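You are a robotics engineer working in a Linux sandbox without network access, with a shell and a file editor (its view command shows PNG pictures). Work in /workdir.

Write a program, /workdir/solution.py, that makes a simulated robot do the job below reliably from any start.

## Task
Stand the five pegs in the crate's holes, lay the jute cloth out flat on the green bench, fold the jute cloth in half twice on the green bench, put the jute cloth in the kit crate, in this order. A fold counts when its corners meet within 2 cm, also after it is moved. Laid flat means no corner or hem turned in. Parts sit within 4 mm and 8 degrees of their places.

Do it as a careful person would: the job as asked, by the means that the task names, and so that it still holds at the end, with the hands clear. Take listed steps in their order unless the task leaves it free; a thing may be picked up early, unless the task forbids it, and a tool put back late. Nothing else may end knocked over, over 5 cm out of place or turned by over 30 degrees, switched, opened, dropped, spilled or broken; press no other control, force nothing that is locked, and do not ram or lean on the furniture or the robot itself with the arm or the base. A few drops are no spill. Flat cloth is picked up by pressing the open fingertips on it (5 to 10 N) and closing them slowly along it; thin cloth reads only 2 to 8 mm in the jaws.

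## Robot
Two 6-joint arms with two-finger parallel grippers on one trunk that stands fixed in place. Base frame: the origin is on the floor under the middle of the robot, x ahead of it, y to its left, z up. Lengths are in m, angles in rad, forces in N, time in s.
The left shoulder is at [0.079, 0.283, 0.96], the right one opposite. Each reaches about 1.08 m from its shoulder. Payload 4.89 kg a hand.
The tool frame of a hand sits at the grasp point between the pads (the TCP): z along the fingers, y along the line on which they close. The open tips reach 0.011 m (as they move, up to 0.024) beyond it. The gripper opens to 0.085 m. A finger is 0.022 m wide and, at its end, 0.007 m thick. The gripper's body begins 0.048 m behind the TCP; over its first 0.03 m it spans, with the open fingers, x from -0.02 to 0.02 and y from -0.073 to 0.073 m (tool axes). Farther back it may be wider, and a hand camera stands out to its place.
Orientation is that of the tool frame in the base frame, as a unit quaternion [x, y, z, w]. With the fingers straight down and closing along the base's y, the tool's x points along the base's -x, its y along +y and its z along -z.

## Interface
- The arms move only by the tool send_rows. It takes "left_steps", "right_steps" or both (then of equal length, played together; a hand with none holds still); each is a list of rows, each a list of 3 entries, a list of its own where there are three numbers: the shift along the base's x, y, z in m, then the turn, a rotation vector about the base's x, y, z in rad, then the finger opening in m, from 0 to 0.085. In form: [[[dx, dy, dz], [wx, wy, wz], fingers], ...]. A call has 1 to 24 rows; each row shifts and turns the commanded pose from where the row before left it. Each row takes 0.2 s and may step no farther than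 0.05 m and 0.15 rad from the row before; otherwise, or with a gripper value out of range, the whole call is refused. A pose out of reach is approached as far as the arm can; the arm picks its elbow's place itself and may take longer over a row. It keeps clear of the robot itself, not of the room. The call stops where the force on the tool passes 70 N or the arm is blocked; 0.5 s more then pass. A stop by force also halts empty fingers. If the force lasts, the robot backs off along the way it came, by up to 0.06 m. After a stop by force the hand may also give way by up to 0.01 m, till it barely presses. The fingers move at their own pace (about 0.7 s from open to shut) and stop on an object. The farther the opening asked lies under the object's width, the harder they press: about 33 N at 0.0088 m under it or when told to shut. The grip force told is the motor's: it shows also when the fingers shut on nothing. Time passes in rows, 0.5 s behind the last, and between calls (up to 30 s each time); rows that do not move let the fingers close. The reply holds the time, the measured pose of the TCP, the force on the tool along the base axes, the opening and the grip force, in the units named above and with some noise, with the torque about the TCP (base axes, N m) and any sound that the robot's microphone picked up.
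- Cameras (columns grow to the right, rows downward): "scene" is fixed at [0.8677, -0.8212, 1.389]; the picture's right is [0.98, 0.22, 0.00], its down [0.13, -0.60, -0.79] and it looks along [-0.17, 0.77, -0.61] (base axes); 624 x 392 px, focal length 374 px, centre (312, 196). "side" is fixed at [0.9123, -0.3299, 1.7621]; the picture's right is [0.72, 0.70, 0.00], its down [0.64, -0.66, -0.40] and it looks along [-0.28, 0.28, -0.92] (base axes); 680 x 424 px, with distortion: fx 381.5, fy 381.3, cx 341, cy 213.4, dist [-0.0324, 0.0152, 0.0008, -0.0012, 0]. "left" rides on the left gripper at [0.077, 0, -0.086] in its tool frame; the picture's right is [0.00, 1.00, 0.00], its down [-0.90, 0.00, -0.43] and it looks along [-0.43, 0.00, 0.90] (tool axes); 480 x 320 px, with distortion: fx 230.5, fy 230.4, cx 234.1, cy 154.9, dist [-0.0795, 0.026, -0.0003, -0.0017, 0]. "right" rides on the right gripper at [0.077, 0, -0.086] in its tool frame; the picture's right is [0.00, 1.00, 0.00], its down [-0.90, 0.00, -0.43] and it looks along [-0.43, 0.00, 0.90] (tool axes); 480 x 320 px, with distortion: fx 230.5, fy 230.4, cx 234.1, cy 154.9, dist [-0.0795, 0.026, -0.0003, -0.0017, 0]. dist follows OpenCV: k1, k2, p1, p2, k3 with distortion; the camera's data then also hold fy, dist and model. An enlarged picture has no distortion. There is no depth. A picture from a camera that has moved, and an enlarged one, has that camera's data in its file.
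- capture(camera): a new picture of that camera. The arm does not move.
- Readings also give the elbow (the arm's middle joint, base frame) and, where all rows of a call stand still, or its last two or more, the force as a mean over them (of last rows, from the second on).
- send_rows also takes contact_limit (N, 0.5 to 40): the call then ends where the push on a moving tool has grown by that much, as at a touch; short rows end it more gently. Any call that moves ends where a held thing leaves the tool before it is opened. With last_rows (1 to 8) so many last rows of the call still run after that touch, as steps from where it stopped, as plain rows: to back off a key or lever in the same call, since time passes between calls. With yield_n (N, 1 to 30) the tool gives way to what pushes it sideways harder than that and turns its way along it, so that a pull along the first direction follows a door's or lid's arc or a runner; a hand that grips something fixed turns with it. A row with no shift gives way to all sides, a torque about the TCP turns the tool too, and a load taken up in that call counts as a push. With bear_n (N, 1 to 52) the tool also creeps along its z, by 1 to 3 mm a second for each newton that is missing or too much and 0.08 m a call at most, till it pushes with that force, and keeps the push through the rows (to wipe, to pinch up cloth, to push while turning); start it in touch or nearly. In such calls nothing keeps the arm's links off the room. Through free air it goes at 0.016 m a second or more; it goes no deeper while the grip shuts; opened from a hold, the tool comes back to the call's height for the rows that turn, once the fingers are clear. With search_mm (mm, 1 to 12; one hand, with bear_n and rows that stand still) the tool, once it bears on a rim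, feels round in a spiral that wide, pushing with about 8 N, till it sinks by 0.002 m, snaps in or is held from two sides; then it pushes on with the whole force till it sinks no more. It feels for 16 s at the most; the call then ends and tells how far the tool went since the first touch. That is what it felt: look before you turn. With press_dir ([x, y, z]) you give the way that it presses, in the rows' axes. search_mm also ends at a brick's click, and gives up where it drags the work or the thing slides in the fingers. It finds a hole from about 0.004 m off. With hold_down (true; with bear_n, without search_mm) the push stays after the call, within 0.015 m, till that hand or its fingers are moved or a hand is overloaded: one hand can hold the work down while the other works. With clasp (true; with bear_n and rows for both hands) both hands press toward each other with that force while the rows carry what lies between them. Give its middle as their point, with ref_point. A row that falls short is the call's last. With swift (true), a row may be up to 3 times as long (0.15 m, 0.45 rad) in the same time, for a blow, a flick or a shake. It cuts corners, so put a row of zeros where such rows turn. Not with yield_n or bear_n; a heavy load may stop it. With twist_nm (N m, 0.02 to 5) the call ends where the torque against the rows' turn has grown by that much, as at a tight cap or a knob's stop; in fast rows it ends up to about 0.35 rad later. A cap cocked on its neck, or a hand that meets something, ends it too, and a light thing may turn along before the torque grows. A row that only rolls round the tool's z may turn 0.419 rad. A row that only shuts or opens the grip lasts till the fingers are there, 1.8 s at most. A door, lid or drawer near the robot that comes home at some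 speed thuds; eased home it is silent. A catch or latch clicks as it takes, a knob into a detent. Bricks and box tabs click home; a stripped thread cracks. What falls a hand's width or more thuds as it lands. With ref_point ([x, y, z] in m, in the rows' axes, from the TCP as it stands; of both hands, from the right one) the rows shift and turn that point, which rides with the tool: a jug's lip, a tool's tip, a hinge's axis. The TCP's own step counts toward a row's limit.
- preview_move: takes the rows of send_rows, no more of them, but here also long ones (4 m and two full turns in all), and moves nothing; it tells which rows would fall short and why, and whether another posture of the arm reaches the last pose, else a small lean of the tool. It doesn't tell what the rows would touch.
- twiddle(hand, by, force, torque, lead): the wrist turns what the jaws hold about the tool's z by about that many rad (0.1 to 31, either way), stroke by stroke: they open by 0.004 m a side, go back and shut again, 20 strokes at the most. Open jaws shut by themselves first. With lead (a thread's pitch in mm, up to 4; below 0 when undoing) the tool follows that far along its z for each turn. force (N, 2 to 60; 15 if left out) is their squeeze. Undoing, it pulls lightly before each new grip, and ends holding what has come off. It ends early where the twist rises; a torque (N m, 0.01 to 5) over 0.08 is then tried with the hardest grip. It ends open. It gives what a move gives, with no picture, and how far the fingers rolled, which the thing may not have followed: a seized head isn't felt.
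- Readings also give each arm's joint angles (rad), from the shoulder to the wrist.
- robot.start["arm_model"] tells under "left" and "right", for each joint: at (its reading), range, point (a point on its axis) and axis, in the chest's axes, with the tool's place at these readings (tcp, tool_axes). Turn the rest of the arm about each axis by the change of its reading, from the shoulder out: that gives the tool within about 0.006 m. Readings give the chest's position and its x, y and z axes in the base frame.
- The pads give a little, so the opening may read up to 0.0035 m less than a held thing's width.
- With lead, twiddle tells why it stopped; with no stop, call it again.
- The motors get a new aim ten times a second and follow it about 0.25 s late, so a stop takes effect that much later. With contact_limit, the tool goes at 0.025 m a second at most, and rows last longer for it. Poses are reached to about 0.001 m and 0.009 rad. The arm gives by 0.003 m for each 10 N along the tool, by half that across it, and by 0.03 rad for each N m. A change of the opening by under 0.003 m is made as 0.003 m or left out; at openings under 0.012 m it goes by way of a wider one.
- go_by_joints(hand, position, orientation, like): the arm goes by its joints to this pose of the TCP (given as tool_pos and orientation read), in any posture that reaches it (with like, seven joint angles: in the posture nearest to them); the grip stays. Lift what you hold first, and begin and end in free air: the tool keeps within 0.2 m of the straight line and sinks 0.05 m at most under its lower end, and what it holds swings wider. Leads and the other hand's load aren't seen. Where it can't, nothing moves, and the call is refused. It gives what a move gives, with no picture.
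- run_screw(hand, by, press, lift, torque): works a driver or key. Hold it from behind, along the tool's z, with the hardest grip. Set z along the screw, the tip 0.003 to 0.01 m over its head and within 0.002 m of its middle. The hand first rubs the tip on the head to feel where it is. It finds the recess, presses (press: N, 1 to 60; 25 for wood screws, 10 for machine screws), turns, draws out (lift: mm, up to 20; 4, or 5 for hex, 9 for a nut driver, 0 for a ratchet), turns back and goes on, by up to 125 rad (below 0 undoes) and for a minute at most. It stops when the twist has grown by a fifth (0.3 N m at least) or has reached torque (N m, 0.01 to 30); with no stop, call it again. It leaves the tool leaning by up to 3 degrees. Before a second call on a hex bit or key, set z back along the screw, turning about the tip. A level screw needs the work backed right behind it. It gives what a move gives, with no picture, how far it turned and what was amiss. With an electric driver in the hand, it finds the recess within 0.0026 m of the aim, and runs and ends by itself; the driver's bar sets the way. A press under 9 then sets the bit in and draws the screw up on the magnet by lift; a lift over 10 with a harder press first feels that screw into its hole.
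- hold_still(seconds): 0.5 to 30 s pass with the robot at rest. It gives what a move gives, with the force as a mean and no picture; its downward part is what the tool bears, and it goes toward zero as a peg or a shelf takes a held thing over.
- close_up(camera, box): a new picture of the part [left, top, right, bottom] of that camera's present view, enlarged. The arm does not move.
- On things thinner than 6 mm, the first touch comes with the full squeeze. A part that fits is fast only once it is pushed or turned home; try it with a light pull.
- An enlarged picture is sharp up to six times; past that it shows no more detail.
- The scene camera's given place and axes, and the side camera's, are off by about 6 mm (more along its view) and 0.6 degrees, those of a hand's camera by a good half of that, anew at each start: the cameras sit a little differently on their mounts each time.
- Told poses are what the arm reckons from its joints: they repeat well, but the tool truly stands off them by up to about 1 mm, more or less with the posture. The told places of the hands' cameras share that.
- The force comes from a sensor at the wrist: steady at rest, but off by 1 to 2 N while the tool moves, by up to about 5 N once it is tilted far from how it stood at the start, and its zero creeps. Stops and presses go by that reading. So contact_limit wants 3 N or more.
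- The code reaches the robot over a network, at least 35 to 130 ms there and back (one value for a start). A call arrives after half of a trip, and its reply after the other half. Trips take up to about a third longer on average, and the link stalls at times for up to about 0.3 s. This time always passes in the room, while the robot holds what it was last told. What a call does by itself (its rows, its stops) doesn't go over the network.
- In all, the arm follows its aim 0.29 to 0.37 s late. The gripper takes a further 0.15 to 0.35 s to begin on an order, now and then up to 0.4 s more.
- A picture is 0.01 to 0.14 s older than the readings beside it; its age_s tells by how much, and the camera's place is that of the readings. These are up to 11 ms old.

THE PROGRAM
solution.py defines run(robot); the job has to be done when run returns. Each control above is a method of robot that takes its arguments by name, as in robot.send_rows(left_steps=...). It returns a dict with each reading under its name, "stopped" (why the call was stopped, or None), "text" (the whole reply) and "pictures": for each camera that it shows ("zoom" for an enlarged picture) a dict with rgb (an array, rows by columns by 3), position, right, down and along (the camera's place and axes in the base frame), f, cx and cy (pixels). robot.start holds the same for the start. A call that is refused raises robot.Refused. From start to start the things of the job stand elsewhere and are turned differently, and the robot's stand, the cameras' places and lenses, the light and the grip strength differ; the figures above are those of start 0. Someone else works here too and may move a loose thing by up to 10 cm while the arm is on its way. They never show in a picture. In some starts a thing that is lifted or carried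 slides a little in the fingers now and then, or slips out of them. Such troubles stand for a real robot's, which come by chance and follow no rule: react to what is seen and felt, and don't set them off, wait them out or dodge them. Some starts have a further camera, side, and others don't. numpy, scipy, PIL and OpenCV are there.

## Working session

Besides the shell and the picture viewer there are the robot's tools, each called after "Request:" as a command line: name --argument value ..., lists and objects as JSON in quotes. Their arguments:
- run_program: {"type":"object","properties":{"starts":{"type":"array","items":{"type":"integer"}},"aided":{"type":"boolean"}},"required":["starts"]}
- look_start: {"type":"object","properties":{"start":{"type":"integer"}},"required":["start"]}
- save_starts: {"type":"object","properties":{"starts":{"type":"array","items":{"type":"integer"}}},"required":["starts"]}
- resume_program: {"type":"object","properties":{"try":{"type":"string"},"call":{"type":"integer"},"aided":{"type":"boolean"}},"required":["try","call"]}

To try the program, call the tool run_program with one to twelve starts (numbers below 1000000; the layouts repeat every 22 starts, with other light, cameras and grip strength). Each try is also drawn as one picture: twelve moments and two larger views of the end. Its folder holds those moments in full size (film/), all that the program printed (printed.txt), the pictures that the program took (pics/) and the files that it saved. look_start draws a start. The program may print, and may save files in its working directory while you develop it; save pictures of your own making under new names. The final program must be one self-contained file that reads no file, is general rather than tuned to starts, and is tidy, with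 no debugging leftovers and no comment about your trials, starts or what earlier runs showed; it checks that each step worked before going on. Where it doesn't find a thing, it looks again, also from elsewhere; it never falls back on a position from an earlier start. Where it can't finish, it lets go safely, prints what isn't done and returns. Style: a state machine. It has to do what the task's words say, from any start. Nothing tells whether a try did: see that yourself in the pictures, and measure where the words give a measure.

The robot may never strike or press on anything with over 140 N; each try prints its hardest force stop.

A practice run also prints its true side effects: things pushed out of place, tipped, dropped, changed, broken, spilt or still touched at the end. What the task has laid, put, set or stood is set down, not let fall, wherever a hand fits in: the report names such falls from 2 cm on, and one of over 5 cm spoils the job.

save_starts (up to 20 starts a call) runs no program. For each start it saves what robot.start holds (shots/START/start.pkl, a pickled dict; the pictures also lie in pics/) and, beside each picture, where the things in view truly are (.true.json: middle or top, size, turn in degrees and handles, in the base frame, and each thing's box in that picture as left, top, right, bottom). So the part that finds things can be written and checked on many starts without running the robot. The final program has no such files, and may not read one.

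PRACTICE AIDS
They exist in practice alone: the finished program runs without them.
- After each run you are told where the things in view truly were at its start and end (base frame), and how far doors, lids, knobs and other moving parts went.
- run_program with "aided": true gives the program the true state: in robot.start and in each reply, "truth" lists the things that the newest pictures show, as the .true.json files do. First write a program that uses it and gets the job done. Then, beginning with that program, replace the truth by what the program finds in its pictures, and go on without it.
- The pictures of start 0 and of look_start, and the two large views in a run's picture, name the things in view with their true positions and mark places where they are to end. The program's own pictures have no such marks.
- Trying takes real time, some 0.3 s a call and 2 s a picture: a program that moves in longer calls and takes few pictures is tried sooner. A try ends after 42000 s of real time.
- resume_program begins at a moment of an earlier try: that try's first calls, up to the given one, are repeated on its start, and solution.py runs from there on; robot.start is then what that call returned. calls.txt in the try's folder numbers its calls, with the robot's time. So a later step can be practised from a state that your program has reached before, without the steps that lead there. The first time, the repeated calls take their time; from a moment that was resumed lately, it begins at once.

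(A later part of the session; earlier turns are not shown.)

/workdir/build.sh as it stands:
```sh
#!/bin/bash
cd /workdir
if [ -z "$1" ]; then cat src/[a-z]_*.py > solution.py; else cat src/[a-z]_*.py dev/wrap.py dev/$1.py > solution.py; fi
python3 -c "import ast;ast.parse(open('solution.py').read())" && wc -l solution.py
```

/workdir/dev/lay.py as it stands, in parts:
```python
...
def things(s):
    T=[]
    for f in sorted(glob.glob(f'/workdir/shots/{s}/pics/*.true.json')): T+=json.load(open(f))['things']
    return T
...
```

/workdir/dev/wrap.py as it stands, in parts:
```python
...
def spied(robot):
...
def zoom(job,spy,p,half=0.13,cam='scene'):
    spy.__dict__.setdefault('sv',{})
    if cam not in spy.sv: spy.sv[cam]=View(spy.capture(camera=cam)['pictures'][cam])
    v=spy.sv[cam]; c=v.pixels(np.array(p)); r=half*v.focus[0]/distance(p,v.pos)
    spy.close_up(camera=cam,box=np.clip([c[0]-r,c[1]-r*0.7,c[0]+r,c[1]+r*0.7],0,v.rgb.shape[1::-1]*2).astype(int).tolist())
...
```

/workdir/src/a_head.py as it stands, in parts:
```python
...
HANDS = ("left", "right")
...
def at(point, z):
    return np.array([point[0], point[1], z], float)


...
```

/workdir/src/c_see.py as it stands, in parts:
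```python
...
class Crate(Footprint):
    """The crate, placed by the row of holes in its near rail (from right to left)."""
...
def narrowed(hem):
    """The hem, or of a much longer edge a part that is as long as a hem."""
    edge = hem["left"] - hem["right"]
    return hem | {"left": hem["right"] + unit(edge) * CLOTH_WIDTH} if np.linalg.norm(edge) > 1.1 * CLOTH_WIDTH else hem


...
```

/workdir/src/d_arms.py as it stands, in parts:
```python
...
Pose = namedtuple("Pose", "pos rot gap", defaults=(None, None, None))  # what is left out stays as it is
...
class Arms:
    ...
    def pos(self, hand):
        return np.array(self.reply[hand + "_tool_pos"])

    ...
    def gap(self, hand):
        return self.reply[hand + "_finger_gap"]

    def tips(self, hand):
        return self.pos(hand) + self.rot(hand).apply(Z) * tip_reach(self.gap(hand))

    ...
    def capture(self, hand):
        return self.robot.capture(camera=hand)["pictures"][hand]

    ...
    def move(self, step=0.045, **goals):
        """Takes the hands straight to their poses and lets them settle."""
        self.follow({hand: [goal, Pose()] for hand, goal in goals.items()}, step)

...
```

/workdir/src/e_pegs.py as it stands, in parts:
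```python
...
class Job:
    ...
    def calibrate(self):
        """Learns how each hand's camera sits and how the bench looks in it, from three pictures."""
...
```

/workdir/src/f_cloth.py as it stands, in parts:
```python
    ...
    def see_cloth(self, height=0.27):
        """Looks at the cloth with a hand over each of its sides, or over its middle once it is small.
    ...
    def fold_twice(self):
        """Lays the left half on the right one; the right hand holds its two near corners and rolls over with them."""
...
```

```bash
cd /workdir && cat src/a_head.py src/f_cloth.py src/g_run.py
```

```text
"""Stands five pegs in the crate's holes, spreads the jute cloth, folds it twice and lays it in the crate.

The left hand draws each peg by its head and passes it to the right hand, which sets it.  Whenever the
cloth has to be lifted it is first slid a little over the bench's front edge, so that the jaws can take
it by its faces without curling a corner.  Every place comes from the pictures of the two hand cameras;
the bench is taken to stand square to the robot.
"""
import re
from collections import Counter, namedtuple
from contextlib import suppress
from itertools import combinations

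import cv2
import numpy as np
from scipy import ndimage, optimize
from scipy.spatial.transform import Rotation

STEPS = ("stand the pegs in the crate", "lay the cloth flat", "fold it once", "fold it twice", "put it in the crate")
HANDS = ("left", "right")
SIDE = {"left": 1, "right": -1}
X, Y, Z = np.eye(3)

# Sizes of the robot and of the things, in metres.
FULL_GAP = 0.085
ARM_LENGTH, WRIST_OFFSET, WRIST_LINK, HAND_LENGTH = 0.805, 0.133, 0.1, 0.242
PEG_COUNT = 5
PEG_SPAN = 0.101  # from the middle of the head to the tip
HEAD_WIDTH, SHAFT_WIDTH = 0.024, 0.009
HOLE_PITCH, HOLE_DEPTH, RAIL_HEIGHT = 0.048, 0.035, 0.040
PEG_LEAN = 0.015  # how far a standing peg's head may seem off its hole
HEAD_HEIGHT = RAIL_HEIGHT - HOLE_DEPTH + PEG_SPAN  # over the bench, in the block as in the crate
CRATE_LENGTH, CRATE_WIDTH, RAIL_WIDTH, CRATE_WALL = 0.33, 0.24, 0.044, 0.006
CLOTH_LENGTH, CLOTH_WIDTH = 0.436, 0.355
CLOTH_SHAPES = ((CLOTH_LENGTH, CLOTH_WIDTH), (CLOTH_LENGTH / 2, CLOTH_WIDTH), (CLOTH_LENGTH / 2, CLOTH_WIDTH / 2))
BLOCK_RIM = 0.022  # from a peg to the block's side

# How things are held: lengths in metres, angles in radians.
HEAD_PITCH = 0.3  # between the left hand and a peg that it draws
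SHAFT_PITCH = 0.9  # between the right hand and a peg that it sets
SHAFT_GRIP = 0.045  # from the head to the right hand's grip
EDGE_PITCH = 1.15  # of a hand that takes cloth at the bench's edge
OVERHANG = 0.024
HEM_INSET = 0.012  # from the cloth's side to the middle of a finger
PRESS_ROWS = 12  # still rows in which the fingertips settle on the cloth
CLOSING = (0.06, 0.048, 0.036, 0.024, 0.013, 0, 0)  # the openings by which one finger closes on the other
SIDE_PITCH = 0.5  # of the hand that takes the once folded cloth by its side
SIDE_GRIP, SIDE_DEPTH = 0.062, 0.034  # from the crease to that grip, and from the side to its fingertips
SPRING_BACK = (0.012, 0.006, 0)  # how far inside their place the near corners are let go, as they spring outward
# The second fold: the part of the way gone, and the near hand's height, part of its half roll, and pitch.
FOLD_ARC = ((0.25, 0.1, 0.33, 1.5), (0.5, 0.135, 0.52, 1.57), (0.72, 0.1, 0.72, 1.55), (0.86, 0.05, 0.92, 1.4),
            (0.94, 0.022, 1, 1.3), (1, 0.016, 1, 1.25))

MOST_SETBACKS, MOST_VISITS = 8, 16  # in the whole job, and to one state


class Setback(Exception):
    """A step did not work out; the job looks again and goes on from what it finds."""


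def unit(v):
    return np.asarray(v, float) / np.linalg.norm(v)


def at(point, z):
    return np.array([point[0], point[1], z], float)


def heading(v):
    return float(np.arctan2(v[1], v[0]))


def distance(a, b):
    return np.linalg.norm(np.subtract(a, b), axis=-1)


def nearest(points, goal, within):
    """The point nearest to goal, or None if none is that near."""
    return min((p for p in points if distance(p, goal) < within), key=lambda p: distance(p, goal), default=None)


    # ---- cloth

    def wooden_things(self):
        return self.crate, block_under(self.drawn)

    def lane(self):
        """The y of the middle of the cloth's place between crate and block."""
        crate, block = self.wooden_things()
        least, most = crate.left + CLOTH_WIDTH / 2 + 0.05, block.right - CLOTH_WIDTH / 2 - 0.025
        return np.clip(-0.01, least, most) if least < most else (least + most) / 2

    def see_cloth(self, height=0.27):
        """Looks at the cloth with a hand over each of its sides, or over its middle once it is small.

        Where it does not show from there, both hands look from higher up and wider apart.
        """
        arms, rot = self.arms, lean(upright(0), X, -0.15)
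        middle = np.array([self.front + 0.25, self.lane(), self.top + 0.002 + 0.002 * max(self.folds, 0)])
        close = {"right": -CLOTH_WIDTH / 4} if self.folds == 2 else {"left": 0.17, "right": -0.17}
        for x, ys, z in ((-0.17, close, height), (-0.1, {"left": 0.28, "right": -0.28}, 0.34)):
            arms.move(**self.resting() | {hand: arms.reaching(hand, middle + (x, y, z), rot, FULL_GAP)
                                          for hand, y in ys.items()})
            views = [arms.look(hand) for hand in ys]
            self.cloth = find_cloth(views, level_grid(middle, 0.33, 0.42), self.wooden_things(), 0.012)
            if self.cloth is not None:
                return near_hem(self.cloth)
        raise Setback("the cloth is not in sight")

    def judge_cloth(self):
        """Measures the cloth and goes on with what its shape calls for."""
        self.see_cloth()
        lengths, widths, missing = measure_cloth(self.cloth)
        overhanging = self.cloth[:, 0].min() < self.front + 0.002
        for folds, (length, width) in enumerate(CLOTH_SHAPES[:self.folds + 1]):
            slack = 0.02 if folds else 0.015
            if np.allclose(widths, width, atol=slack) and lengths.max() < length + slack:
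                if overhanging and lengths.min() > length - 0.09:
                    self.folds = folds
                    return self.draw_onto_bench
                if lengths.min() > length - slack and missing < slack * 0.7:
                    self.folds, self.done = folds, 2 + folds
                    return (self.fold_once, self.fold_twice, self.stow)[folds]
        self.folds, self.done = -1, 1
        return self.spread

    def slide(self, strokes, rots, gap=0.0):
        """Presses the fingertips on the cloth and takes it along; strokes holds each hand's start and end."""
        arms, poses = self.arms, {}
        for hand, (start, end) in strokes.items():
            rot = arms.reaching(hand, at(start if start[0] > end[0] else end, self.top + 0.04), rots[hand]).rot
            poses[hand] = by_tips(at(start, self.top + 0.009), rot, gap)
        arms.follow({hand: [shifted(pose, 0.05 * Z), pose] for hand, pose in poses.items()}, (0.045, 0.02))
        arms.follow({hand: [Pose()] * PRESS_ROWS + [Pose(arms.pos(hand) + at(end - start, 0)), Pose()]
                     for hand, (start, end) in strokes.items()}, 0.015, bear_n=6)
        arms.follow({hand: [Pose(arms.pos(hand) + 0.05 * Z)] for hand in strokes}, 0.02)

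    def draw_onto_bench(self):
        arms, far = self.arms, far_corners(self.cloth)
        shift = X * max(self.front + 0.015 + CLOTH_SHAPES[self.folds][0] - min(end[0] for end in far.values()), 0.01)
        if self.folds == 2:
            spot = at((self.front + 0.12, self.cloth[:, 1].mean() - 0.02), self.top)
            self.slide({"right": (spot, spot + shift)}, {"right": upright(0)}, FULL_GAP)
            return self.judge_cloth
        spots = {hand: at(far[hand] - (0.04, SIDE[hand] * 0.03, 0), self.top) for hand in HANDS}
        while not all(arms.reaches(hand, by_tips(spots[hand] + shift + 0.04 * Z, edgewise(SIDE[hand], pitch)))
                      for hand, pitch in (("left", 0.75), ("right", 0.5))):
            spots = {hand: spot - 0.01 * X for hand, spot in spots.items()}
        self.slide({hand: (spot, spot + shift) for hand, spot in spots.items()},
                   {hand: edgewise(SIDE[hand], 0.3) for hand in HANDS})
        return self.judge_cloth

    def overhang_hem(self):
        """Slides the near hem over the bench's edge, square and in the lane; returns its corners.

        A hem that hangs over the edge already is first drawn back, as it does not show how far it hangs.
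        """
        hem = narrowed(near_hem(self.cloth))
        for _ in range(6):
            width, across = distance(*hem.values()), unit(hem["left"] - hem["right"])
            if width < 0.7 * CLOTH_WIDTH:
                raise Setback("the cloth's near hem does not lie free")
            hanging, strokes = min(end[0] for end in hem.values()) < self.front + 0.002, {}
            for hand in HANDS:
                start = hem[hand] + np.cross(across, Z) * (OVERHANG + 0.016) - SIDE[hand] * 0.023 * across
                end = at((self.front + 0.016, self.lane() + SIDE[hand] * (width / 2 - 0.023)), self.top)
                strokes[hand] = start, start + 0.08 * X if hanging else end
            self.slide(strokes, {hand: lean(edgewise(SIDE[hand]), SIDE[hand] * Y, 0.1) for hand in HANDS})
            hem = narrowed(self.see_cloth(0.2))
            if not hanging and all(0.007 < self.front - end[0] < OVERHANG + 0.009 for end in hem.values()):
                return hem
        raise Setback("the cloth does not slide over the bench's edge")

    def take_overhang(self, ys, sides=SIDE):
        """Brings a finger up under the overhanging cloth and closes the other one down on it."""
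        def jaw(hand, x, z, gap):
            rot = edgewise(sides[hand], EDGE_PITCH)
            lower_tip = np.array([self.front + x, ys[hand], self.top + z])
            return by_tips(lower_tip + gap / 2 * np.array([np.cos(EDGE_PITCH), 0, np.sin(EDGE_PITCH)]), rot, gap)

        way = ((-0.045, 0.03), (-0.045, -0.035), (-0.01, -0.034), (-0.003, -0.02), (-0.003, -0.003))
        self.arms.follow({hand: [jaw(hand, x, z, CLOSING[0]) for x, z in way] for hand in ys},
                         (0.045, 0.025, 0.015, 0.012, 0.012))
        self.arms.follow({hand: [jaw(hand, *way[-1], was)._replace(gap=gap) for was, gap in zip(CLOSING, CLOSING[1:])]
                          for hand in ys})
        for hand in ys:
            self.arms.confirm_grip(hand, 0.0007, 0.012)

    def take_hem(self):
        """Takes the near hem by its corners and hangs the cloth with its lower end over the front edge."""
        hem = self.overhang_hem()
        ys = {hand: hem[hand][1] - SIDE[hand] * HEM_INSET for hand in HANDS}
        self.take_overhang(ys)
        self.carry(ys, [(0, 0.05, EDGE_PITCH - 0.1)], 0.025)
        self.carry(ys, [(0.1, 0.28, 0.45), (0.11, 0.45, 0.05), (-0.05, 0.45, 0), (-0.05, 0.37, 0), (0.05, 0.33, 0)])
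        return hem, ys

    def carry(self, ys, way, step=0.045):
        """Moves the held hem; way lists its distance from the front edge, its height and the least pitch."""
        self.arms.follow({hand: [self.arms.reaching(hand, (self.front + x, ys[hand], self.top + z),
                                                    edgewise(SIDE[hand], pitch)) for x, z, pitch in way]
                          for hand in HANDS}, step)

    def spread(self):
        """Drags the hanging cloth over the front edge and lays it down toward the back of the bench."""
        arms = self.arms
        _, ys = self.take_hem()
        end = CLOTH_LENGTH - 0.014
        while not all(arms.reaches(hand, by_tips(np.array([self.front + end + 0.015, ys[hand], self.top + 0.04]),
                                                 edgewise(SIDE[hand], 0.6))) for hand in HANDS):
            end -= 0.005
        self.carry(ys, [(end - 0.08, 0.08, 0.3), (end, 0.028, 0.5)], (0.045, 0.025))
        arms.follow({hand: [Pose(gap=0.03)] for hand in HANDS})
        self.carry(ys, [(end + 0.03, 0.06, 0.5), (end - 0.1, 0.2, 0.3)], (0.02, 0.045))
        self.folds = 0
        return self.judge_cloth

    def fold_once(self):
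        """Lays the lower half of the hanging cloth on the bench and brings the held hem back onto the free one."""
        arms = self.arms
        hem, ys = self.take_hem()
        self.carry(ys, [(0.3, 0.22, 0.3), (0.27, 0.15, 0.2), (0.13, 0.1, 0.25), (0.13, 0.1, 0.25)],
                   (0.035, 0.03, 0.03, 0.03))
        free = {}
        for hand in HANDS:
            points = level_grid(np.array([self.front + 0.02, hem[hand][1], self.top + 0.002]), 0.08, 0.06)
            patch = find_cloth([arms.look(hand)], points, self.wooden_things(), 0.001)
            if patch is None:
                raise Setback("the cloth's free hem is not in sight")
            free[hand] = corner(patch, -X, SIDE[hand] * Y)
        self.lay_hem(hem, free)
        self.folds = 1
        return self.judge_cloth

    def lay_hem(self, taken, places):
        """Lays the held corners, which were taken where taken says, on those places and lets go."""
        arms, paths = self.arms, {}
        across = unit(places["left"] - places["right"])
        inward = np.cross(across, Z)
        for hand in HANDS:
            spot = places[hand] + inward * (self.front + 0.006 - taken[hand][0]) - SIDE[hand] * HEM_INSET * across
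            rot = upright(heading(inward) + SIDE[hand] * np.pi / 2)
            paths[hand] = [by_tips(at(spot + inward * x, self.top + z), lean(rot, inward, pitch))
                           for x, z, pitch in ((0.02, 0.04, 0.6), (0, 0.018, 0.8))]
        arms.follow(paths, (0.03, 0.02))
        arms.follow({hand: [Pose(gap=0.015), Pose(arms.pos(hand) + (-0.035, 0, 0.01)),
                            Pose(arms.pos(hand) + (-0.05, 0, 0.14))] for hand in HANDS}, (0.02, 0.02, 0.045))

    def take_side(self, near, far):
        """Raises the near corners in the right hand so that a finger of the left one can go in under the cloth."""
        def jaw(y, z, gap=CLOSING[0]):
            rot = lean(upright(0), -Y, SIDE_PITCH)
            return by_tips(far + (-SIDE_GRIP, y, z) - rot.apply(Y) * gap / 2, rot, gap)

        arms, last = self.arms, (-0.046, 0.024)
        arms.follow({"right": [rolled(near + (0.003, -0.003, 0.04), 0.08, 1.25),
                               rolled(near + (0.03, -0.05, 0.11), 0.3, 1.6)], "left": [Pose(), jaw(0.03, 0.12)]}, 0.025)
        arms.follow({"left": [jaw(0.005, 0.016), jaw(-0.008, 0.006), jaw(-0.026, 0.006), Pose()]},
                    (0.03, 0.015, 0.015, 0.015))
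        arms.follow({"right": [rolled(near + (0.003, -0.025, 0.06), 0.18, 1.35), Pose()], "left": [jaw(*last), Pose()]},
                    0.02)
        arms.follow({"left": [jaw(*last, was)._replace(gap=gap) for was, gap in zip(CLOSING, CLOSING[1:])]})
        arms.confirm_grip("left", 0.0007, 0.012)

    def fold_twice(self):
        """Lays the left half on the right one; the right hand holds its two near corners and rolls over with them."""
        arms = self.arms
        hem = self.overhang_hem()
        far = {hand: at(end, self.top) for hand, end in far_corners(self.cloth).items()}
        arms.move(left=Pose(far["left"] + (0, 0.06, 0.22), upright(0), CLOSING[0]))
        self.take_overhang({"right": hem["left"][1] - HEM_INSET}, {"right": 1})
        start = {"right": at(arms.tips("right"), self.top), "left": far["left"] - (SIDE_GRIP, SIDE_DEPTH, 0)}
        end = {"right": start["right"] + hem["right"] - hem["left"] + 2 * HEM_INSET * Y + SPRING_BACK,
               "left": far["right"] + (-SIDE_GRIP, SIDE_DEPTH, 0)}

        def far_hand(tips, pitch, gap=None):
            return arms.reaching("left", tips, lean(upright(0), -Y, pitch), gap, arms.outward("left", end["left"]))

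        paths = {hand: [] for hand in HANDS}
        for part, height, roll, pitch in FOLD_ARC:
            spot = {hand: start[hand] + part * (end[hand] - start[hand]) for hand in HANDS}
            paths["right"].append(rolled(spot["right"] + height * Z, roll, pitch))
            paths["left"].append(far_hand(spot["left"] + (0.008 + 0.85 * height) * Z, SIDE_PITCH - 0.6 * part))
        self.take_side(start["right"], far["left"])
        arms.follow(paths, 0.03)
        arms.follow({"left": [Pose(gap=0.04)]})
        arms.follow({"left": [far_hand(end["left"] + (0, -0.02, 0.022), -0.1, 0.04),
                              far_hand(end["left"] + (0, -0.034, 0.04), 0, 0.04)]}, 0.012)
        near, clear = arms.pos("right"), arms.pos("left") + (-0.02, 0.05, 0.1)
        arms.follow({"right": [Pose(gap=0.015), Pose(near + (-0.04, 0, 0.012)), Pose(near + (-0.05, 0, 0.12))],
                     "left": [Pose(), Pose(clear), Pose()]}, (0.02, 0.02, 0.045))
        arms.move(left=Pose(clear + 0.3 * Y, pitched(X, 0.5)))
        self.folds = 2
        return self.judge_cloth

    def stow(self):
        """Takes the folded cloth where its four corners meet, hangs it, and lays it down across the crate."""
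        arms = self.arms
        for _ in range(3):
            near = corner(self.cloth, -X, -Y)
            spot = near + (0.05, 0.06, 0)
            self.slide({"right": (spot, at((self.front + 0.025, spot[1]), self.top))}, {"right": upright(0)}, FULL_GAP)
            self.see_cloth(0.2)
            near = corner(self.cloth, -X, -Y)
            if self.front - near[0] > 0.014:
                break
        else:
            raise Setback("the cloth does not slide over the bench's edge")
        self.empty_crate = self.read_crate()
        arms.move(right=Pose(near + (-0.03, 0, 0.2), edgewise(1, 0.6)))
        self.take_overhang({"right": near[1] + 0.018}, {"right": 1})
        crate, grip = self.crate, at(arms.tips("right"), self.top)
        size, held = np.array([CLOTH_LENGTH, CLOTH_WIDTH, 0]) / 2, at(grip - near, 0)
        turn = Rotation.from_euler("z", heading(crate.along))
        length, out = np.linalg.norm(size - held), unit(size - held)
        end, lay = crate.floor + turn.apply(held - size / 2 + 0.02 * X), turn.apply(out)

        def poses(origin, way, stations, turn=Rotation.identity()):
            return [arms.reaching("right", origin + way * along + Z * up, turn * edgewise(1, pitch))
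                    for along, up, pitch in stations]

        lift = poses(grip, out, ((0, 0.04, 1.06), (0.1, 0.18, 0.52), (0.17, length + 0.03, 0.25),
                                 (0.2, length + 0.07, 0.25)))
        lower = poses(end, lay, ((length + 0.012, length + 0.06, 0.25), (length + 0.012, length + 0.015, 0.25),
                                 (length - 0.03, length - 0.025, 0.25), (0.09, 0.11, 0.25), (0.018, 0.04, 0.15),
                                 (-0.002, 0.009, 0.15)), turn)
        arms.follow({"right": lift + lower[:1]}, (0.02, 0.035, 0.035, 0.035, 0.03))
        arms.follow({"right": lower[1:]}, (0.02, 0.02, 0.03, 0.02, 0.02))
        low = arms.pos("right")
        arms.follow({"right": [Pose(gap=0.02), Pose(low + 0.05 * Z), Pose(low + 0.18 * Z)]}, (0.02, 0.02, 0.045))
        return self.check_crate

    def check_crate(self):
        """The job is done when the cloth lies within the crate's walls and the pegs still stand."""
        view, crate = self.read_crate(), self.crate
        inside = newly_covered(self.empty_crate, view, level_grid(crate.floor, 0.135, 0.11))
        around = level_grid(crate.middle, 0.2, 0.16)
        outside = morph(is_brown(view.colours(around)) & ~crate.covers(around, 0.012), cv2.MORPH_OPEN, 4)
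        if inside < 0.6 * np.prod(CLOTH_SHAPES[2]) or outside.sum() > 500:
            raise Setback("the cloth does not lie in the crate")
        self.done = 0 if self.free else len(STEPS)
        return None

    # ---- setbacks

    def resting(self):
        """Poses in which the hands are clear of everything and of each other."""
        return {hand: Pose(np.array([self.front + 0.08, self.crate.left + 0.2 + SIDE[hand] * 0.35, self.top + 0.28]),
                           upright(0), FULL_GAP) for hand in HANDS}

    def withdraw(self, hands):
        """Opens those hands, draws them back along their fingers, and rests them."""
        arms = self.arms
        if not hands:
            return
        arms.follow({hand: [Pose(gap=max(arms.asked[hand], 0.04))] for hand in hands})
        backs = {hand: arms.pos(hand) - 0.04 * arms.rot(hand).apply(Z) + 0.015 * Z for hand in hands}
        arms.follow({hand: [arms.short_of(hand, back), arms.short_of(hand, at(back, max(back[2], self.top + 0.2)))]
                     for hand, back in backs.items()}, (0.02, 0.03))
        for hand in sorted(hands, key=lambda hand: distance(arms.pos(hand), self.resting()[hand].pos)):
            arms.move(**{hand: self.resting()[hand]})

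    def secure_peg(self):
        """Rests the empty hands and lifts a peg that is still held; returns the hand that has it."""
        arms = self.arms
        holder = next((hand for hand in ("right", "left") if hand in arms.loaded and arms.holds(hand)), None)
        arms.loaded &= {holder}
        self.withdraw([hand for hand in HANDS if hand != holder])
        if holder:
            arms.move(0.02, **{holder: Pose(at(arms.pos(holder), self.top + 0.2))})
        return holder

    def recover_peg(self):
        """A peg that is still held gets two more tries and is then laid down."""
        holder = self.secure_peg()
        if holder is None:
            return self.choose_peg
        self.fumbles += 1
        if self.fumbles > 2:
            self.fumbles = 0
            self.lay_peg(holder)
            return self.choose_peg
        if holder == "left":
            return self.pass_peg
        self.read_crate()
        return self.set_peg

    def recover_cloth(self):
        """Lays down what is still held of the cloth; one hand trails it across the lane, which shows a long edge."""
        arms = self.arms
        holders = [hand for hand in arms.loaded if arms.holds(hand) and arms.tips(hand)[2] > self.top + 0.02]
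        arms.loaded = set()
        self.withdraw([hand for hand in HANDS if hand not in holders])
        if len(holders) == 1:
            hand, side = holders[0], SIDE[holders[0]]
            way = [(self.front + 0.18, self.lane() + side * y, self.top + z) for y, z in ((-0.1, 0.52), (0.19, 0.03))]
            arms.follow({hand: [arms.reaching(hand, tips, edgewise(side, 0.2)) for tips in way]}, 0.03)
        elif holders:
            tips = np.array([arms.tips(hand) for hand in holders])
            shift = (0.6 * (tips[:, 2].min() - self.top), 0, self.top + 0.02 - tips[:, 2].min())
            arms.follow({hand: [Pose(arms.pos(hand) + shift)] for hand in holders}, 0.03)
        self.withdraw(holders)
        return self.judge_cloth

    def recover(self):
        if self.front is None:
            return self.survey
        return self.recover_cloth if self.done else self.recover_peg

    def give_up(self):
        """Lays down what is held and takes the hands clear."""
        arms = self.arms
        if self.front is not None:
            with suppress(Setback, arms.robot.Refused):
                if self.done:
                    self.recover_cloth()
                elif self.secure_peg():
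                    self.lay_peg(*arms.loaded)
            with suppress(Setback, arms.robot.Refused):
                self.withdraw(HANDS)

    # ---- the machine

    def run(self):
        state, visits, setbacks = self.survey, Counter(), 0
        while state:
            visits[state] += 1
            if visits[state] > MOST_VISITS or setbacks > MOST_SETBACKS:
                state = self.give_up
            try:
                state = state()
            except (Setback, self.arms.robot.Refused) as setback:
                print(f"{state.__name__}: {setback}")
                state, setbacks = self.recover(), setbacks + 1
        if self.done < len(STEPS):
            print("Not done:", "; ".join(STEPS[self.done:]))


def run(robot):
    Job(robot).run()
```

```bash
cd /workdir && cat src/d_arms.py; echo ------; cat dev/rs.py dev/r_st4.py dev/wrap.py; echo -----; cat dev/cs.py
```

```text
# ---------------------------------------------------------------- moving

Pose = namedtuple("Pose", "pos rot gap", defaults=(None, None, None))  # what is left out stays as it is


def upright(yaw):
    """Fingers straight down; at yaw 0 they close along y and the camera is on the robot's side."""
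    return Rotation.from_euler("z", yaw) * Rotation.from_quat([0, 1, 0, 0])


def lean(rot, toward, angle):
    """rot with the fingers swung toward a level direction."""
    return Rotation.from_rotvec(np.cross(unit(toward), Z) * angle) * rot


def pitched(toward, angle):
    """Fingers swung toward a level direction, closing across it, with the camera beneath them."""
    return lean(upright(heading(toward)), toward, angle)


def edgewise(side, pitch=0.0):
    """Fingers swung forward, closing in the plane of that swing; side +1 has the camera on the right."""
    return lean(upright(side * np.pi / 2), X, pitch)


def tip_reach(gap):
    """How far the fingertips stand beyond the TCP."""
    return np.interp(gap, (0.02, 0.04, 0.06, FULL_GAP), (0.024, 0.022, 0.0185, 0.011))


def by_tips(tips, rot, gap=None):
    return Pose(tips - rot.apply(Z) * tip_reach(gap or 0), rot, gap)


def rolled(tips, roll, pitch):
    """The pose of shut fingers that took cloth at the bench's edge and have since made that part of a half roll."""
    return by_tips(tips, edgewise(1, pitch) * Rotation.from_rotvec(Z * np.pi * roll))


def shifted(pose, shift):
    return pose._replace(pos=pose.pos + shift)


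class Arms:
    """Both arms: their latest readings, their cameras, and moves along straight legs."""

    def __init__(self, robot):
        self.robot = robot
        self.reply = robot.start
        self.asked = dict.fromkeys(HANDS, FULL_GAP)
        self.loaded = set()
        self.cameras = {}
        chest = np.array(robot.start["chest position"])
        self.shoulder = {hand: chest + robot.start["arm_model"][hand]["point"][0] for hand in HANDS}

    def pos(self, hand):
        return np.array(self.reply[hand + "_tool_pos"])

    def rot(self, hand):
        return Rotation.from_quat(self.reply[hand + "_orientation"])

    def gap(self, hand):
        return self.reply[hand + "_finger_gap"]

    def tips(self, hand):
        return self.pos(hand) + self.rot(hand).apply(Z) * tip_reach(self.gap(hand))

    def to_tool(self, hand, points):
        return self.rot(hand).inv().apply(points - self.pos(hand))

    def to_base(self, hand, points):
        return self.pos(hand) + self.rot(hand).apply(points)

    def holds(self, hand):
        return self.asked[hand] == 0 and self.gap(hand) > 0.0007

    def outward(self, hand, point):
        return unit(at(point - self.shoulder[hand], 0))

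    def reaches(self, hand, pose):
        fingers = pose.rot.apply(Z)
        wrist = pose.pos - HAND_LENGTH * fingers - self.shoulder[hand]
        out = np.sqrt(max(wrist[0] ** 2 + wrist[1] ** 2 - WRIST_OFFSET ** 2, 0))
        plane = heading(wrist) + SIDE[hand] * np.arctan2(WRIST_OFFSET, out)
        pitch = np.arctan2(fingers @ (np.cos(plane), np.sin(plane), 0), -fingers[2])
        return np.hypot(out - WRIST_LINK * np.cos(pitch), wrist[2] - WRIST_LINK * np.sin(pitch)) < ARM_LENGTH

    def reaching(self, hand, tips, rot, gap=None, toward=X):
        """The pose with the fingertips there, leaning as much further as the arm's length asks."""
        for angle in np.arange(0, 0.91, 0.05):
            pose = by_tips(np.asarray(tips), lean(rot, toward, angle), gap)
            if self.reaches(hand, pose):
                break
        return pose

    def short_of(self, hand, pos):
        """The hand as it is turned now at pos, or as much nearer to its shoulder as the arm's length asks."""
        poses = (Pose(pos - back * self.outward(hand, pos), self.rot(hand)) for back in np.arange(0, 0.3, 0.01))
        return next((pose for pose in poses if self.reaches(hand, pose)), Pose())

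    def capture(self, hand):
        return self.robot.capture(camera=hand)["pictures"][hand]

    def look(self, hand):
        view = View(self.capture(hand), *self.cameras[hand])
        if self.asked[hand] == FULL_GAP:
            view.hide_fingers(self.pos(hand), self.rot(hand))
        return view

    def rows(self, paths, steps):
        """The rows of each hand from where it stands, and the leg that each row belongs to."""
        now = {hand: Pose(self.pos(hand), self.rot(hand), self.asked[hand]) for hand in paths}
        rows, legs = {hand: [] for hand in paths}, []
        for leg, step in enumerate(steps):
            changes = {}
            for hand, path in paths.items():
                goal = Pose(*(old if new is None else new for new, old in zip(path[leg], now[hand])))
                changes[hand] = goal.pos - now[hand].pos, (goal.rot * now[hand].rot.inv()).as_rotvec()
                now[hand] = goal
            count = max(int(max(np.linalg.norm(shift) / step, np.linalg.norm(turn) / 0.14)) + 1
                        for shift, turn in changes.values())
            for hand, (shift, turn) in changes.items():
                rows[hand] += [[(shift / count).tolist(), (turn / count).tolist(), float(now[hand].gap)]] * count
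            legs += [leg] * count
        return rows, legs

    def follow(self, paths, step=0.045, **options):
        """Takes the hands through their poses in time with each other; step is the way per row, or one for each leg.

        Returns whether a contact_limit ended the move.
        """
        steps = np.broadcast_to(step, len(next(iter(paths.values()))))
        rows, legs = self.rows(paths, steps)
        for first in range(0, len(legs), 24):
            sent = {hand: rows[hand][first:first + 24] for hand in paths}
            self.reply = self.robot.send_rows(**{hand + "_steps": sent[hand] for hand in paths}, **options)
            stopped, text = self.reply["stopped"], self.reply["text"]
            cut = re.search(r"stopped in row (\d+)", text)
            row = min(first + int(cut[1]) if cut else first + 24, len(legs)) - 1
            self.asked.update({hand: rows[hand][row][2] for hand in paths})
            self.loaded -= {hand for hand in paths if self.asked[hand] > 0}
            for hand in self.loaded:
                if not self.holds(hand):
                    raise Setback(f"the {hand} hand lost its hold")
            if "out of reach" in text:
                raise Setback("a place is out of reach")
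            if stopped and "left the tool" in stopped and not options and len(legs) > row + 1:
                return self.follow({hand: self.rest_of(path, legs[row]) for hand, path in paths.items()},
                                   steps[legs[row]:])
            if stopped and "contact_limit" in options:
                return True
            if stopped:
                raise Setback(stopped)
        return False

    @staticmethod
    def rest_of(path, leg):
        """The path from that leg on, its first pose filled in from the earlier ones."""
        filled = (next((value for value in reversed(values) if value is not None), None)
                  for values in zip(*path[:leg + 1]))
        return [Pose(*filled), *path[leg + 1:]]

    def move(self, step=0.045, **goals):
        """Takes the hands straight to their poses and lets them settle."""
        self.follow({hand: [goal, Pose()] for hand, goal in goals.items()}, step)

    def feel(self, hand, goal, step, force):
        """Moves gently; returns whether the hand, or what it holds, met something on the way."""
        return self.follow({hand: [goal]}, step, contact_limit=force)

    def confirm_grip(self, hand, least, most):
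        if not least < self.gap(hand) < most:
            raise Setback(f"the {hand} hand did not get hold")
        self.loaded.add(hand)

------
def rebuilt(robot):
    job,spy=spied(robot); A=job.arms
    A.move(**{h:Pose(at(A.pos(h),1.02)) for h in HANDS})
    job.calibrate(); spy.capture(camera='scene')
    T=spy.truth; k=[t for t in T if t['name']=='kit crate' and 'centre' in t]
    k=k[0]['centre'] if k else np.add([t for t in T if t['name']=='kit crate'][0]['top'],(-0.019,0,0))
    job.top=0.739; job.crate=Crate(np.array([[k[0]-0.143,k[1]+0.048*(i-2),0.779] for i in range(5)]))
    job.front=0.586 if k[0]<0.84 else 0.636
    job.drawn=[np.array([0.7+0.1*i,k[1]+0.62+0.03*i*i,0.84]) for i in range(3)]
    return job,spy
def gaps(spy):
    C=np.array(spy.things('jute cloth')[0]['own_corners'])*1000
    d=lambda v:'%+d%+d%+d'%tuple(np.round(v))
    return '%d[%s|%s]'%(max(distance(a,b) for a,b in combinations(C,2)),d((C[0]+C[3]-C[1]-C[2])/2),d(C[0]-C[3]))
def rebuilt(robot):
    job,spy=spied(robot); A=job.arms
    A.move(**{h:Pose(at(A.pos(h),1.02)) for h in HANDS})
    job.calibrate(); spy.capture(camera='scene')
    T=spy.truth; k=[t for t in T if t['name']=='kit crate' and 'centre' in t]
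    k=k[0]['centre'] if k else np.add([t for t in T if t['name']=='kit crate'][0]['top'],(-0.019,0,0))
    job.top=0.739; job.crate=Crate(np.array([[k[0]-0.143,k[1]+0.048*(i-2),0.779] for i in range(5)]))
    job.front=0.586 if k[0]<0.84 else 0.636
    job.drawn=[np.array([0.7+0.1*i,k[1]+0.62+0.03*i*i,0.84]) for i in range(3)]
    return job,spy
def gaps(spy):
    C=np.array(spy.things('jute cloth')[0]['own_corners'])*1000
    d=lambda v:'%+d%+d%+d'%tuple(np.round(v))
    return '%d[%s|%s]'%(max(distance(a,b) for a,b in combinations(C,2)),d((C[0]+C[3]-C[1]-C[2])/2),d(C[0]-C[3]))
def run(robot):
    job,spy=rebuilt(robot); A=job.arms; job.folds=2
    job.see_cloth(); out=[gaps(spy)]
    follow=A.follow
    def fol(*a,**k):
        r=follow(*a,**k)
        if spy.things('jute cloth') and gaps(spy)!=out[-1].split(':')[-1]: out.append(f'{spy.n}:'+gaps(spy))
        return r
    A.follow=fol
    job.stow(); print(' '.join(out)); zoom(job,spy,job.crate.floor,0.16)


# ======== dev wrapper
import json as _json
def log(**k):
    with open('log.jsonl','a') as f: f.write(_json.dumps(k,default=lambda o:np.round(o,4).tolist())+'\n')
class Spy:
    def __init__(s,r): s.r=r; s.start=r.start; s.Refused=r.Refused; s.truth=r.start.get('truth',[]); s.clock=r.start['clock']; s.n=0
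    def __getattr__(s,name):
        def call(**k):
            rep=getattr(s.r,name)(**k); s.n+=1; s.truth=rep.get('truth',s.truth); s.clock=rep.get('clock',s.clock)
            if name=='send_rows':
                odd=[l for l in rep["text"].split("\n") if not l.startswith(("clock","left_","right_","chest","left joints","right joints","stops so far"))]
                odd=[o for o in odd if 'changed by as much' not in o]; odd=[] if odd==s.__dict__.get('last') and len(odd)==1 else odd; s.last=odd or s.__dict__.get('last')
                if 'bear_n' in k: log(tag='bear',t=s.clock,n=s.n,gaps=[rep[h+'_finger_gap'] for h in HANDS],f=[rep[h+'_ft_force'] for h in HANDS],p=[rep[h+'_tool_pos'] for h in HANDS])

                if odd: log(t=s.clock,n=s.n,odd=odd)
            return rep
        return call
    def things(s,name): return [t for t in s.truth if t['name']==name]
def spied(robot):
    spy=Spy(robot); job=Job(spy); A=job.arms
    def truth():
        c=spy.things('jute cloth'); k=[t for t in spy.things('kit crate') if 'centre' in t]
        return dict(C=c[0]['own_corners'] if c else None,Q=c[0]['corners'] if c else None,open=c[0]['lies_open'] if c else None,crate=[*k[0]['centre'],k[0]['yaw']] if k else None,
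                    pegs=[[*t['centre'],t['tilt']] for t in spy.things('ground peg')])
    def hook(name,extra=None):
        f=getattr(job,name)
        def g(*a,**k):
            try: r=f(*a,**k)
            except Setback as e:
                log(tag=name,t=spy.clock,n=spy.n,setback=str(e),gaps=[A.gap(h) for h in HANDS],**truth()); raise
            log(tag=name,t=spy.clock,n=spy.n,gaps=[A.gap(h) for h in HANDS],**truth(),**(extra(r,*a) if extra else {})); return r
        g.__name__=name; setattr(job,name,g)
    hook('survey',lambda r:dict(top=job.top,front=job.front,holes=job.crate.holes,cams={h:np.r_[c[0],c[1]] for h,c in A.cameras.items()}))
    hook('read_crate',lambda r:dict(holes=job.crate.holes,free=job.free))
    hook('take_peg',lambda r,h,p,g,w:dict(peg=p))
    hook('measure_fallen',lambda r,h:dict(peg=r))
    hook('see_peg',lambda r,v,l=None:dict(peg=A.to_base('right',job.peg),level=l))
    hook('see_cloth',lambda r,*a:dict(near=r,far=far_corners(job.cloth),lane=round(job.lane(),3),area=len(job.cloth)))
    hook('judge_cloth',lambda r:dict(sizes=np.hstack(measure_cloth(job.cloth)),next=r.__name__))
    for n in ('choose_peg','draw_peg','pass_peg','set_peg','find_fallen','pick_fallen','lay_peg','recover_peg','recover_cloth','take_overhang','spread','fold_once','fold_twice','take_side','stow','check_crate','draw_onto_bench'): hook(n)
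    return job,spy
def zoom(job,spy,p,half=0.13,cam='scene'):
    spy.__dict__.setdefault('sv',{})
    if cam not in spy.sv: spy.sv[cam]=View(spy.capture(camera=cam)['pictures'][cam])
    v=spy.sv[cam]; c=v.pixels(np.array(p)); r=half*v.focus[0]/distance(p,v.pos)
    spy.close_up(camera=cam,box=np.clip([c[0]-r,c[1]-r*0.7,c[0]+r,c[1]+r*0.7],0,v.rgb.shape[1::-1]*2).astype(int).tolist())
def mark(job,spy,name=''):
    c=spy.things('jute cloth')
    if c: log(tag='mark',t=spy.clock,n=spy.n,name=name,gaps=[job.arms.gap(h) for h in HANDS],C=c[0]['own_corners'],open=c[0]['lies_open'],f=[job.arms.reply[h+'_ft_force'] for h in HANDS],tips=[job.arms.tips(h) for h in HANDS])
-----
"""corner offsets per stage: pairs (3 from 0, 2 from 1), and for the quarter the near pair from the far pair"""
import sys,json,glob,os,numpy as np
from itertools import combinations
for d in sorted(sum([glob.glob(f'/workdir/runs/{a}*') for a in sys.argv[1:]],[])):
    out=[]
    for l in open(d+'/log.jsonl'):
        e=json.loads(l); t=e.get('tag')
        if e.get('setback'): out.append('!'+t)
        elif t in('judge_cloth','check_crate') and e.get('C'):
            C=np.array(e['C'])*1000; o=e['open']; sp=max(np.linalg.norm(a-b) for a,b in combinations(C,2))
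            if t=='check_crate': out.append('END %d'%sp)
            elif sp<80: out.append('Q%d[%+d%+d]'%(sp,*((C[0]+C[3]-C[1]-C[2])/2)[:2])+'(%d %d %d %d %d)'%tuple(np.array(e['sizes'])*1000))
            elif np.linalg.norm(C[0]-C[3])<50: out.append('[%+d%+d|%+d%+d]'%(*(C[0]-C[3])[:2],*(C[1]-C[2])[:2]))
            else: out.append(e['next'][:4])
            if t=='judge_cloth' and e['next'] in('spread','draw_onto_bench') and out[-1][0] in '[Q': out.append(e['next'][:4])
    print(os.path.basename(d),' '.join(out))
```

```bash
cd /workdir && ls runs/101_start293; ls runs | sed 's/_.*//' | uniq -c | tail -22 | tr '\n' ' '; echo; python3 dev/cs.py 100 094 093 092 2>&1 | tail -50
```

```text
calls.txt
film
film.png
pics
printed.txt
solution.py
     12 081       3 082      12 083       1 084       1 085       1 086       1 087       1 088       1 089       1 090       1 091       1 092       1 093       1 094      12 095       1 096       1 097       1 098       1 099      12 100      12 101       1 102 
Traceback (most recent call last):
  File "/workdir/dev/cs.py", line 6, in <module>
    for l in open(d+'/log.jsonl'):
             ~~~~^^^^^^^^^^^^^^^^
FileNotFoundError: [Errno 2] No such file or directory: '/workdir/runs/092_start259/log.jsonl'
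```

```bash
cd /workdir && cat > dev/cs2.py <<'EOF'
import sys,json,glob,os,numpy as np
from itertools import combinations
rows=[]
for d in sorted(glob.glob('/workdir/runs/*')):
    n=int(os.path.basename(d)[:3])
    if not int(sys.argv[1])<=n<=int(sys.argv[2]) or not os.path.exists(d+'/log.jsonl'): continue
    st={}
    for l in open(d+'/log.jsonl'):
        e=json.loads(l); t=e.get('tag')
        if e.get('setback') or not e.get('C'): continue
        C=np.array(e['C'])*1000
        if t=='judge_cloth' and e['next']=='fold_twice': st['half']=C
        if t=='judge_cloth' and e['next']=='stow': st['quarter']=C
        if t=='check_crate': st['end']=C
    if len(st)==3: rows.append((os.path.basename(d),st))
print(len(rows))
def order(st):
    H=st['half']; left=np.argsort(-H[:,1]); L=left[:2]; R=left[2:]
    L=L[np.argsort(H[L,2])]; R=R[np.argsort(H[R,2])]
    # bottom to top in the quarter: right low, right high, left high, left low
    return [R[0],R[1],L[1],L[0]]
np.set_printoptions(precision=1,suppress=True,linewidth=160)
for k in('half','quarter','end'):
    D=[]
    for n,st in rows:
        o=order(st); C=st[k][o]
        D.append(np.r_[(C[1]-C[0]),(C[2]-C[1]),(C[3]-C[2]),(C[3]-C[0]),max(np.linalg.norm(a-b) for a,b in combinations(C,2))])
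    D=np.array(D); print(k,'L2-L1 | L3-L2 | L4-L3 | L4-L1 | max'); print(' mean',D.mean(0)); print(' std ',D.std(0))
    if k=='end':
        print(np.sort(D[:,-1]))
        for i in np.argsort(-D[:,-1])[:8]: print(rows[i][0],order(rows[i][1]),D[i])
EOF
python3 dev/cs2.py 70 102
```

```text
16
half L2-L1 | L3-L2 | L4-L3 | L4-L1 | max
 mean [ -2.4   0.9   2.3   2.8 353.3   1.2  -1.8   1.   -3.5  -1.4 355.2   0.  355.5]
 std  [1.8 1.1 0.9 2.4 1.  1.4 1.5 1.4 0.9 1.9 0.5 0.  0.8]
quarter L2-L1 | L3-L2 | L4-L3 | L4-L1 | max
 mean [-2.2  0.6  1.8  3.6  5.1  1.9 -0.6 -6.4  2.4  0.8 -0.8  6.   9.7]
 std  [1.8 1.3 0.6 2.5 3.8 1.1 1.8 4.1 1.9 2.9 3.1 1.3 2.7]
end L2-L1 | L3-L2 | L4-L3 | L4-L1 | max
 mean [ 0.4  1.1  1.8  4.2  0.4  0.9  1.7 -4.5  4.3  6.3 -3.   7.1 11.4]
 std  [1.5 1.  0.4 3.3 4.5 0.8 1.6 3.5 0.7 3.6 4.3 0.7 2.8]
[ 7.   8.1  8.6  8.6  8.7  9.6 10.  10.5 11.  13.2 13.4 13.9 14.  14.  15.4 16.3]
072_start82 [np.int64(1), np.int64(2), np.int64(3), np.int64(0)] [ 0.   0.   2.   9.   0.   2.   2.  -9.   4.  11.  -9.   8.  16.3]
072_start58 [np.int64(1), np.int64(2), np.int64(3), np.int64(0)] [  1.    3.    2.    6.   -8.   -1.   -1.   -6.    5.    6.  -11.    6.   15.4]
073_start30 [np.int64(1), np.int64(2), np.int64(3), np.int64(0)] [-1.  1.  2.  9. -6.  0.  3.  0.  4. 11. -5.  6. 14.]
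072_start61 [np.int64(1), np.int64(2), np.int64(3), np.int64(0)] [ 2.  2.  2.  7. -3.  0.  2. -4.  5. 11. -5.  7. 14.]
072_start75 [np.int64(1), np.int64(2), np.int64(3), np.int64(0)] [  2.    1.    2.    6.   10.    1.    1.  -12.    5.    9.   -1.    8.   13.9]
074_start24 [np.int64(1), np.int64(2), np.int64(3), np.int64(0)] [-1.   1.   2.   5.   6.   1.   6.  -3.   5.  10.   4.   8.  13.4]
072_start67 [np.int64(1), np.int64(2), np.int64(3), np.int64(0)] [-1.   2.   1.  10.   4.   2.   1.  -3.   5.  10.   3.   8.  13.2]
073_start33 [np.int64(1), np.int64(2), np.int64(3), np.int64(0)] [ 1.  1.  2. -1. -1.  1.  2. -9.  3.  2. -9.  6. 11.]
```

```bash
cd /workdir && for n in $(ls runs | sed 's/_.*//' | uniq | tail -34); do c=$(ls -d runs/${n}_* | wc -l); l=$(ls runs/${n}_*/log.jsonl 2>/dev/null| wc -l); t=$(grep -l '"C": \[' runs/${n}_*/log.jsonl 2>/dev/null | wc -l); echo -n "$n:$c/$l/$t  "; done; echo; cat dev/r_all.py dev/r_z.py dev/zr.py; sed -n 200,241p runs/101_start293/calls.txt
```

```text
069:1/1/1  070:1/1/1  071:1/1/1  072:12/12/12  073:12/12/12  074:12/12/12  075:11/0/0  076:3/3/3  077:1/0/0  078:12/12/0  079:4/4/4  080:3/3/3  081:12/0/0  082:3/3/3  083:12/0/0  084:1/0/0  085:1/0/0  086:1/0/0  087:1/0/0  088:1/0/0  089:1/0/0  090:1/0/0  091:1/0/0  092:1/0/0  093:1/0/0  094:1/0/0  095:12/0/0  096:1/0/0  097:1/0/0  098:1/0/0  099:1/0/0  100:12/0/0  101:12/0/0  102:1/1/1  
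def run(robot):
    job,spy=spied(robot); A=job.arms
    def after(name,where,half):
        f=getattr(job,name)
        def g(*a,**k):
            try: return f(*a,**k)
            finally: zoom(job,spy,where(),half)
        g.__name__=name; setattr(job,name,g)

    after('fold_twice',lambda:(job.front+0.1,job.lane()-0.1,job.top),0.15)
    after('check_crate',lambda:job.crate.floor,0.15)
    job.run()
def run(robot):
    job,spy=restored(robot); A=job.arms
    for cam in VAR:
        zoom(job,spy,A.tips('right')+(0.04,0.05,-0.01),0.11,cam)
    mark(job,spy)
import sys,glob,cv2,numpy as np
res=[]
for a in sys.argv[1:]:
    for f in sorted(glob.glob(f'runs/{a}*/pics/*zoom.png')): res.append(cv2.resize(cv2.imread(f),(450,315),interpolation=cv2.INTER_AREA))
while len(res)%3: res.append(np.zeros_like(res[0]))
cv2.imwrite('pics/zr.png',np.vstack([np.hstack(res[i:i+3]) for i in range(0,len(res),3)]))
200 325.6 s capture
201 329.6 s send_rows
202 333.8 s send_rows
203 335.1 s send_rows
204 338.4 s send_rows
205 338.5 s capture
206 338.6 s capture
207 340.3 s send_rows
208 345.8 s send_rows
209 347.8 s send_rows
210 350.1 s send_rows
211 352.6 s send_rows
212 354.4 s send_rows
213 356.3 s send_rows
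214 361.5 s send_rows
215 363.0 s send_rows
216 364.6 s send_rows
217 367.7 s send_rows
218 370.1 s send_rows
219 374.0 s send_rows
220 374.1 s capture
221 376.5 s send_rows
222 380.5 s send_rows
223 381.8 s send_rows
224 384.0 s send_rows
225 384.0 s capture
226 386.5 s send_rows
227 390.4 s send_rows
228 391.7 s send_rows
229 393.5 s send_rows
230 393.6 s capture
231 396.0 s send_rows
232 396.1 s capture
233 399.5 s send_rows
234 403.0 s send_rows
235 405.1 s send_rows
236 410.6 s send_rows
237 411.7 s send_rows
238 416.2 s send_rows
239 419.6 s send_rows
240 423.0 s send_rows
241 423.0 s capture
```

```bash
cd /workdir && cat dev/r_cf.py; cat > dev/r_f5.py <<'EOF'
def rebuilt(robot):
    job,spy=spied(robot); A=job.arms
    A.move(**{h:Pose(at(A.pos(h),1.02)) for h in HANDS})
    job.calibrate(); spy.capture(camera='scene')
    T=spy.truth; k=[t for t in T if t['name']=='kit crate' and 'centre' in t]
    k=k[0]['centre'] if k else np.add([t for t in T if t['name']=='kit crate'][0]['top'],(-0.019,0,0))
    job.top=0.739; job.crate=Crate(np.array([[k[0]-0.143,k[1]+0.048*(i-2),0.779] for i in range(5)]))
    job.front=0.586 if k[0]<0.84 else 0.636
    job.drawn=[np.array([0.7+0.1*i,k[1]+0.62+0.03*i*i,0.84]) for i in range(3)]
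    return job,spy
def corners(spy): return np.array(spy.things('jute cloth')[0]['own_corners'])*1000
def order(H):
    left=np.argsort(-H[:,1]); L=left[:2]; R=left[2:]
    L=L[np.argsort(H[L,2])]; R=R[np.argsort(H[R,2])]
    return [R[0],R[1],L[1],L[0]]
def run(robot):
    job,spy=rebuilt(robot); A=job.arms; job.folds=1
    hem=narrowed(job.see_cloth(0.2)); job.overhang_hem=lambda:hem
    o=order(corners(spy)); print(o)
    d=lambda v:'%+d%+d%+d'%tuple(np.round(v))
    def show(tag):
        if spy.things('jute cloth'):
            C=corners(spy)[o]; print(tag,'21',d(C[1]-C[0]),'32',d(C[2]-C[1]),'43',d(C[3]-C[2]),'4tip',d(C[3]-A.tips('right')*1000),'g%.1f'%(A.gap('right')*1000))
    show('start')
    follow=A.follow; cnt=[0]
    def fol(paths,step=0.045,**k):
        cnt[0]+=1; n=len(next(iter(paths.values()))); st=np.broadcast_to(step,n)
        if cnt[0]>=8:
            for i in range(n):
                r=follow({h:p[i:i+1] for h,p in paths.items()},st[i],**k); show(f'{cnt[0]}.{i}')
                if (cnt[0],i) in((8,5),(10,1),(11,0),(11,1)): zoom(job,spy,corners(spy)[o][3]/1000+(0.03,0.04,0),0.1)
        else: r=follow(paths,step,**k); show(cnt[0])
        return r
    A.follow=fol
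    job.fold_twice(); zoom(job,spy,corners(spy)[o][3]/1000+(0.06,0.06,0),0.14)
EOF
./build.sh r_f5
```

```text
def run(robot):
    """cloth only, with a forced drop"""
    job,spy=spied(robot); A=job.arms
    start=min(KEYS,key=lambda s:distance(KEYS[s],robot.start['left_tool_pos']))
    inject(job,spy,list(FAULTS[start]))
    sv=job.survey
    def survey():
        sv(); A.move(left=A.reaching('left',at(job.meeting_point()+0.3*Y,job.top+0.3),upright(0),FULL_GAP)); A.look('left')
        job.drawn=[np.array(t['centre']) for t in spy.things('ground peg')]; job.done=1
        log(tag='read_crate',t=0,n=0,gaps=[0,0],holes=job.crate.holes)
        for p in job.drawn: log(tag='take_peg',t=0,n=0,gaps=[0,0],peg=[p+0.05*Z,p-0.05*Z],pegs=[])
        return job.judge_cloth
    job.survey=survey
    jc=job.judge_cloth
    def judge_cloth():
        r=jc(); zoom(job,spy,(job.front+0.18,job.lane(),job.top),0.36)
        if r.__name__=='fold_once' and not job.faults: print('FLAT at',spy.clock); return None
        return r
    job.judge_cloth=judge_cloth
    job.run()
1312 solution.py
```

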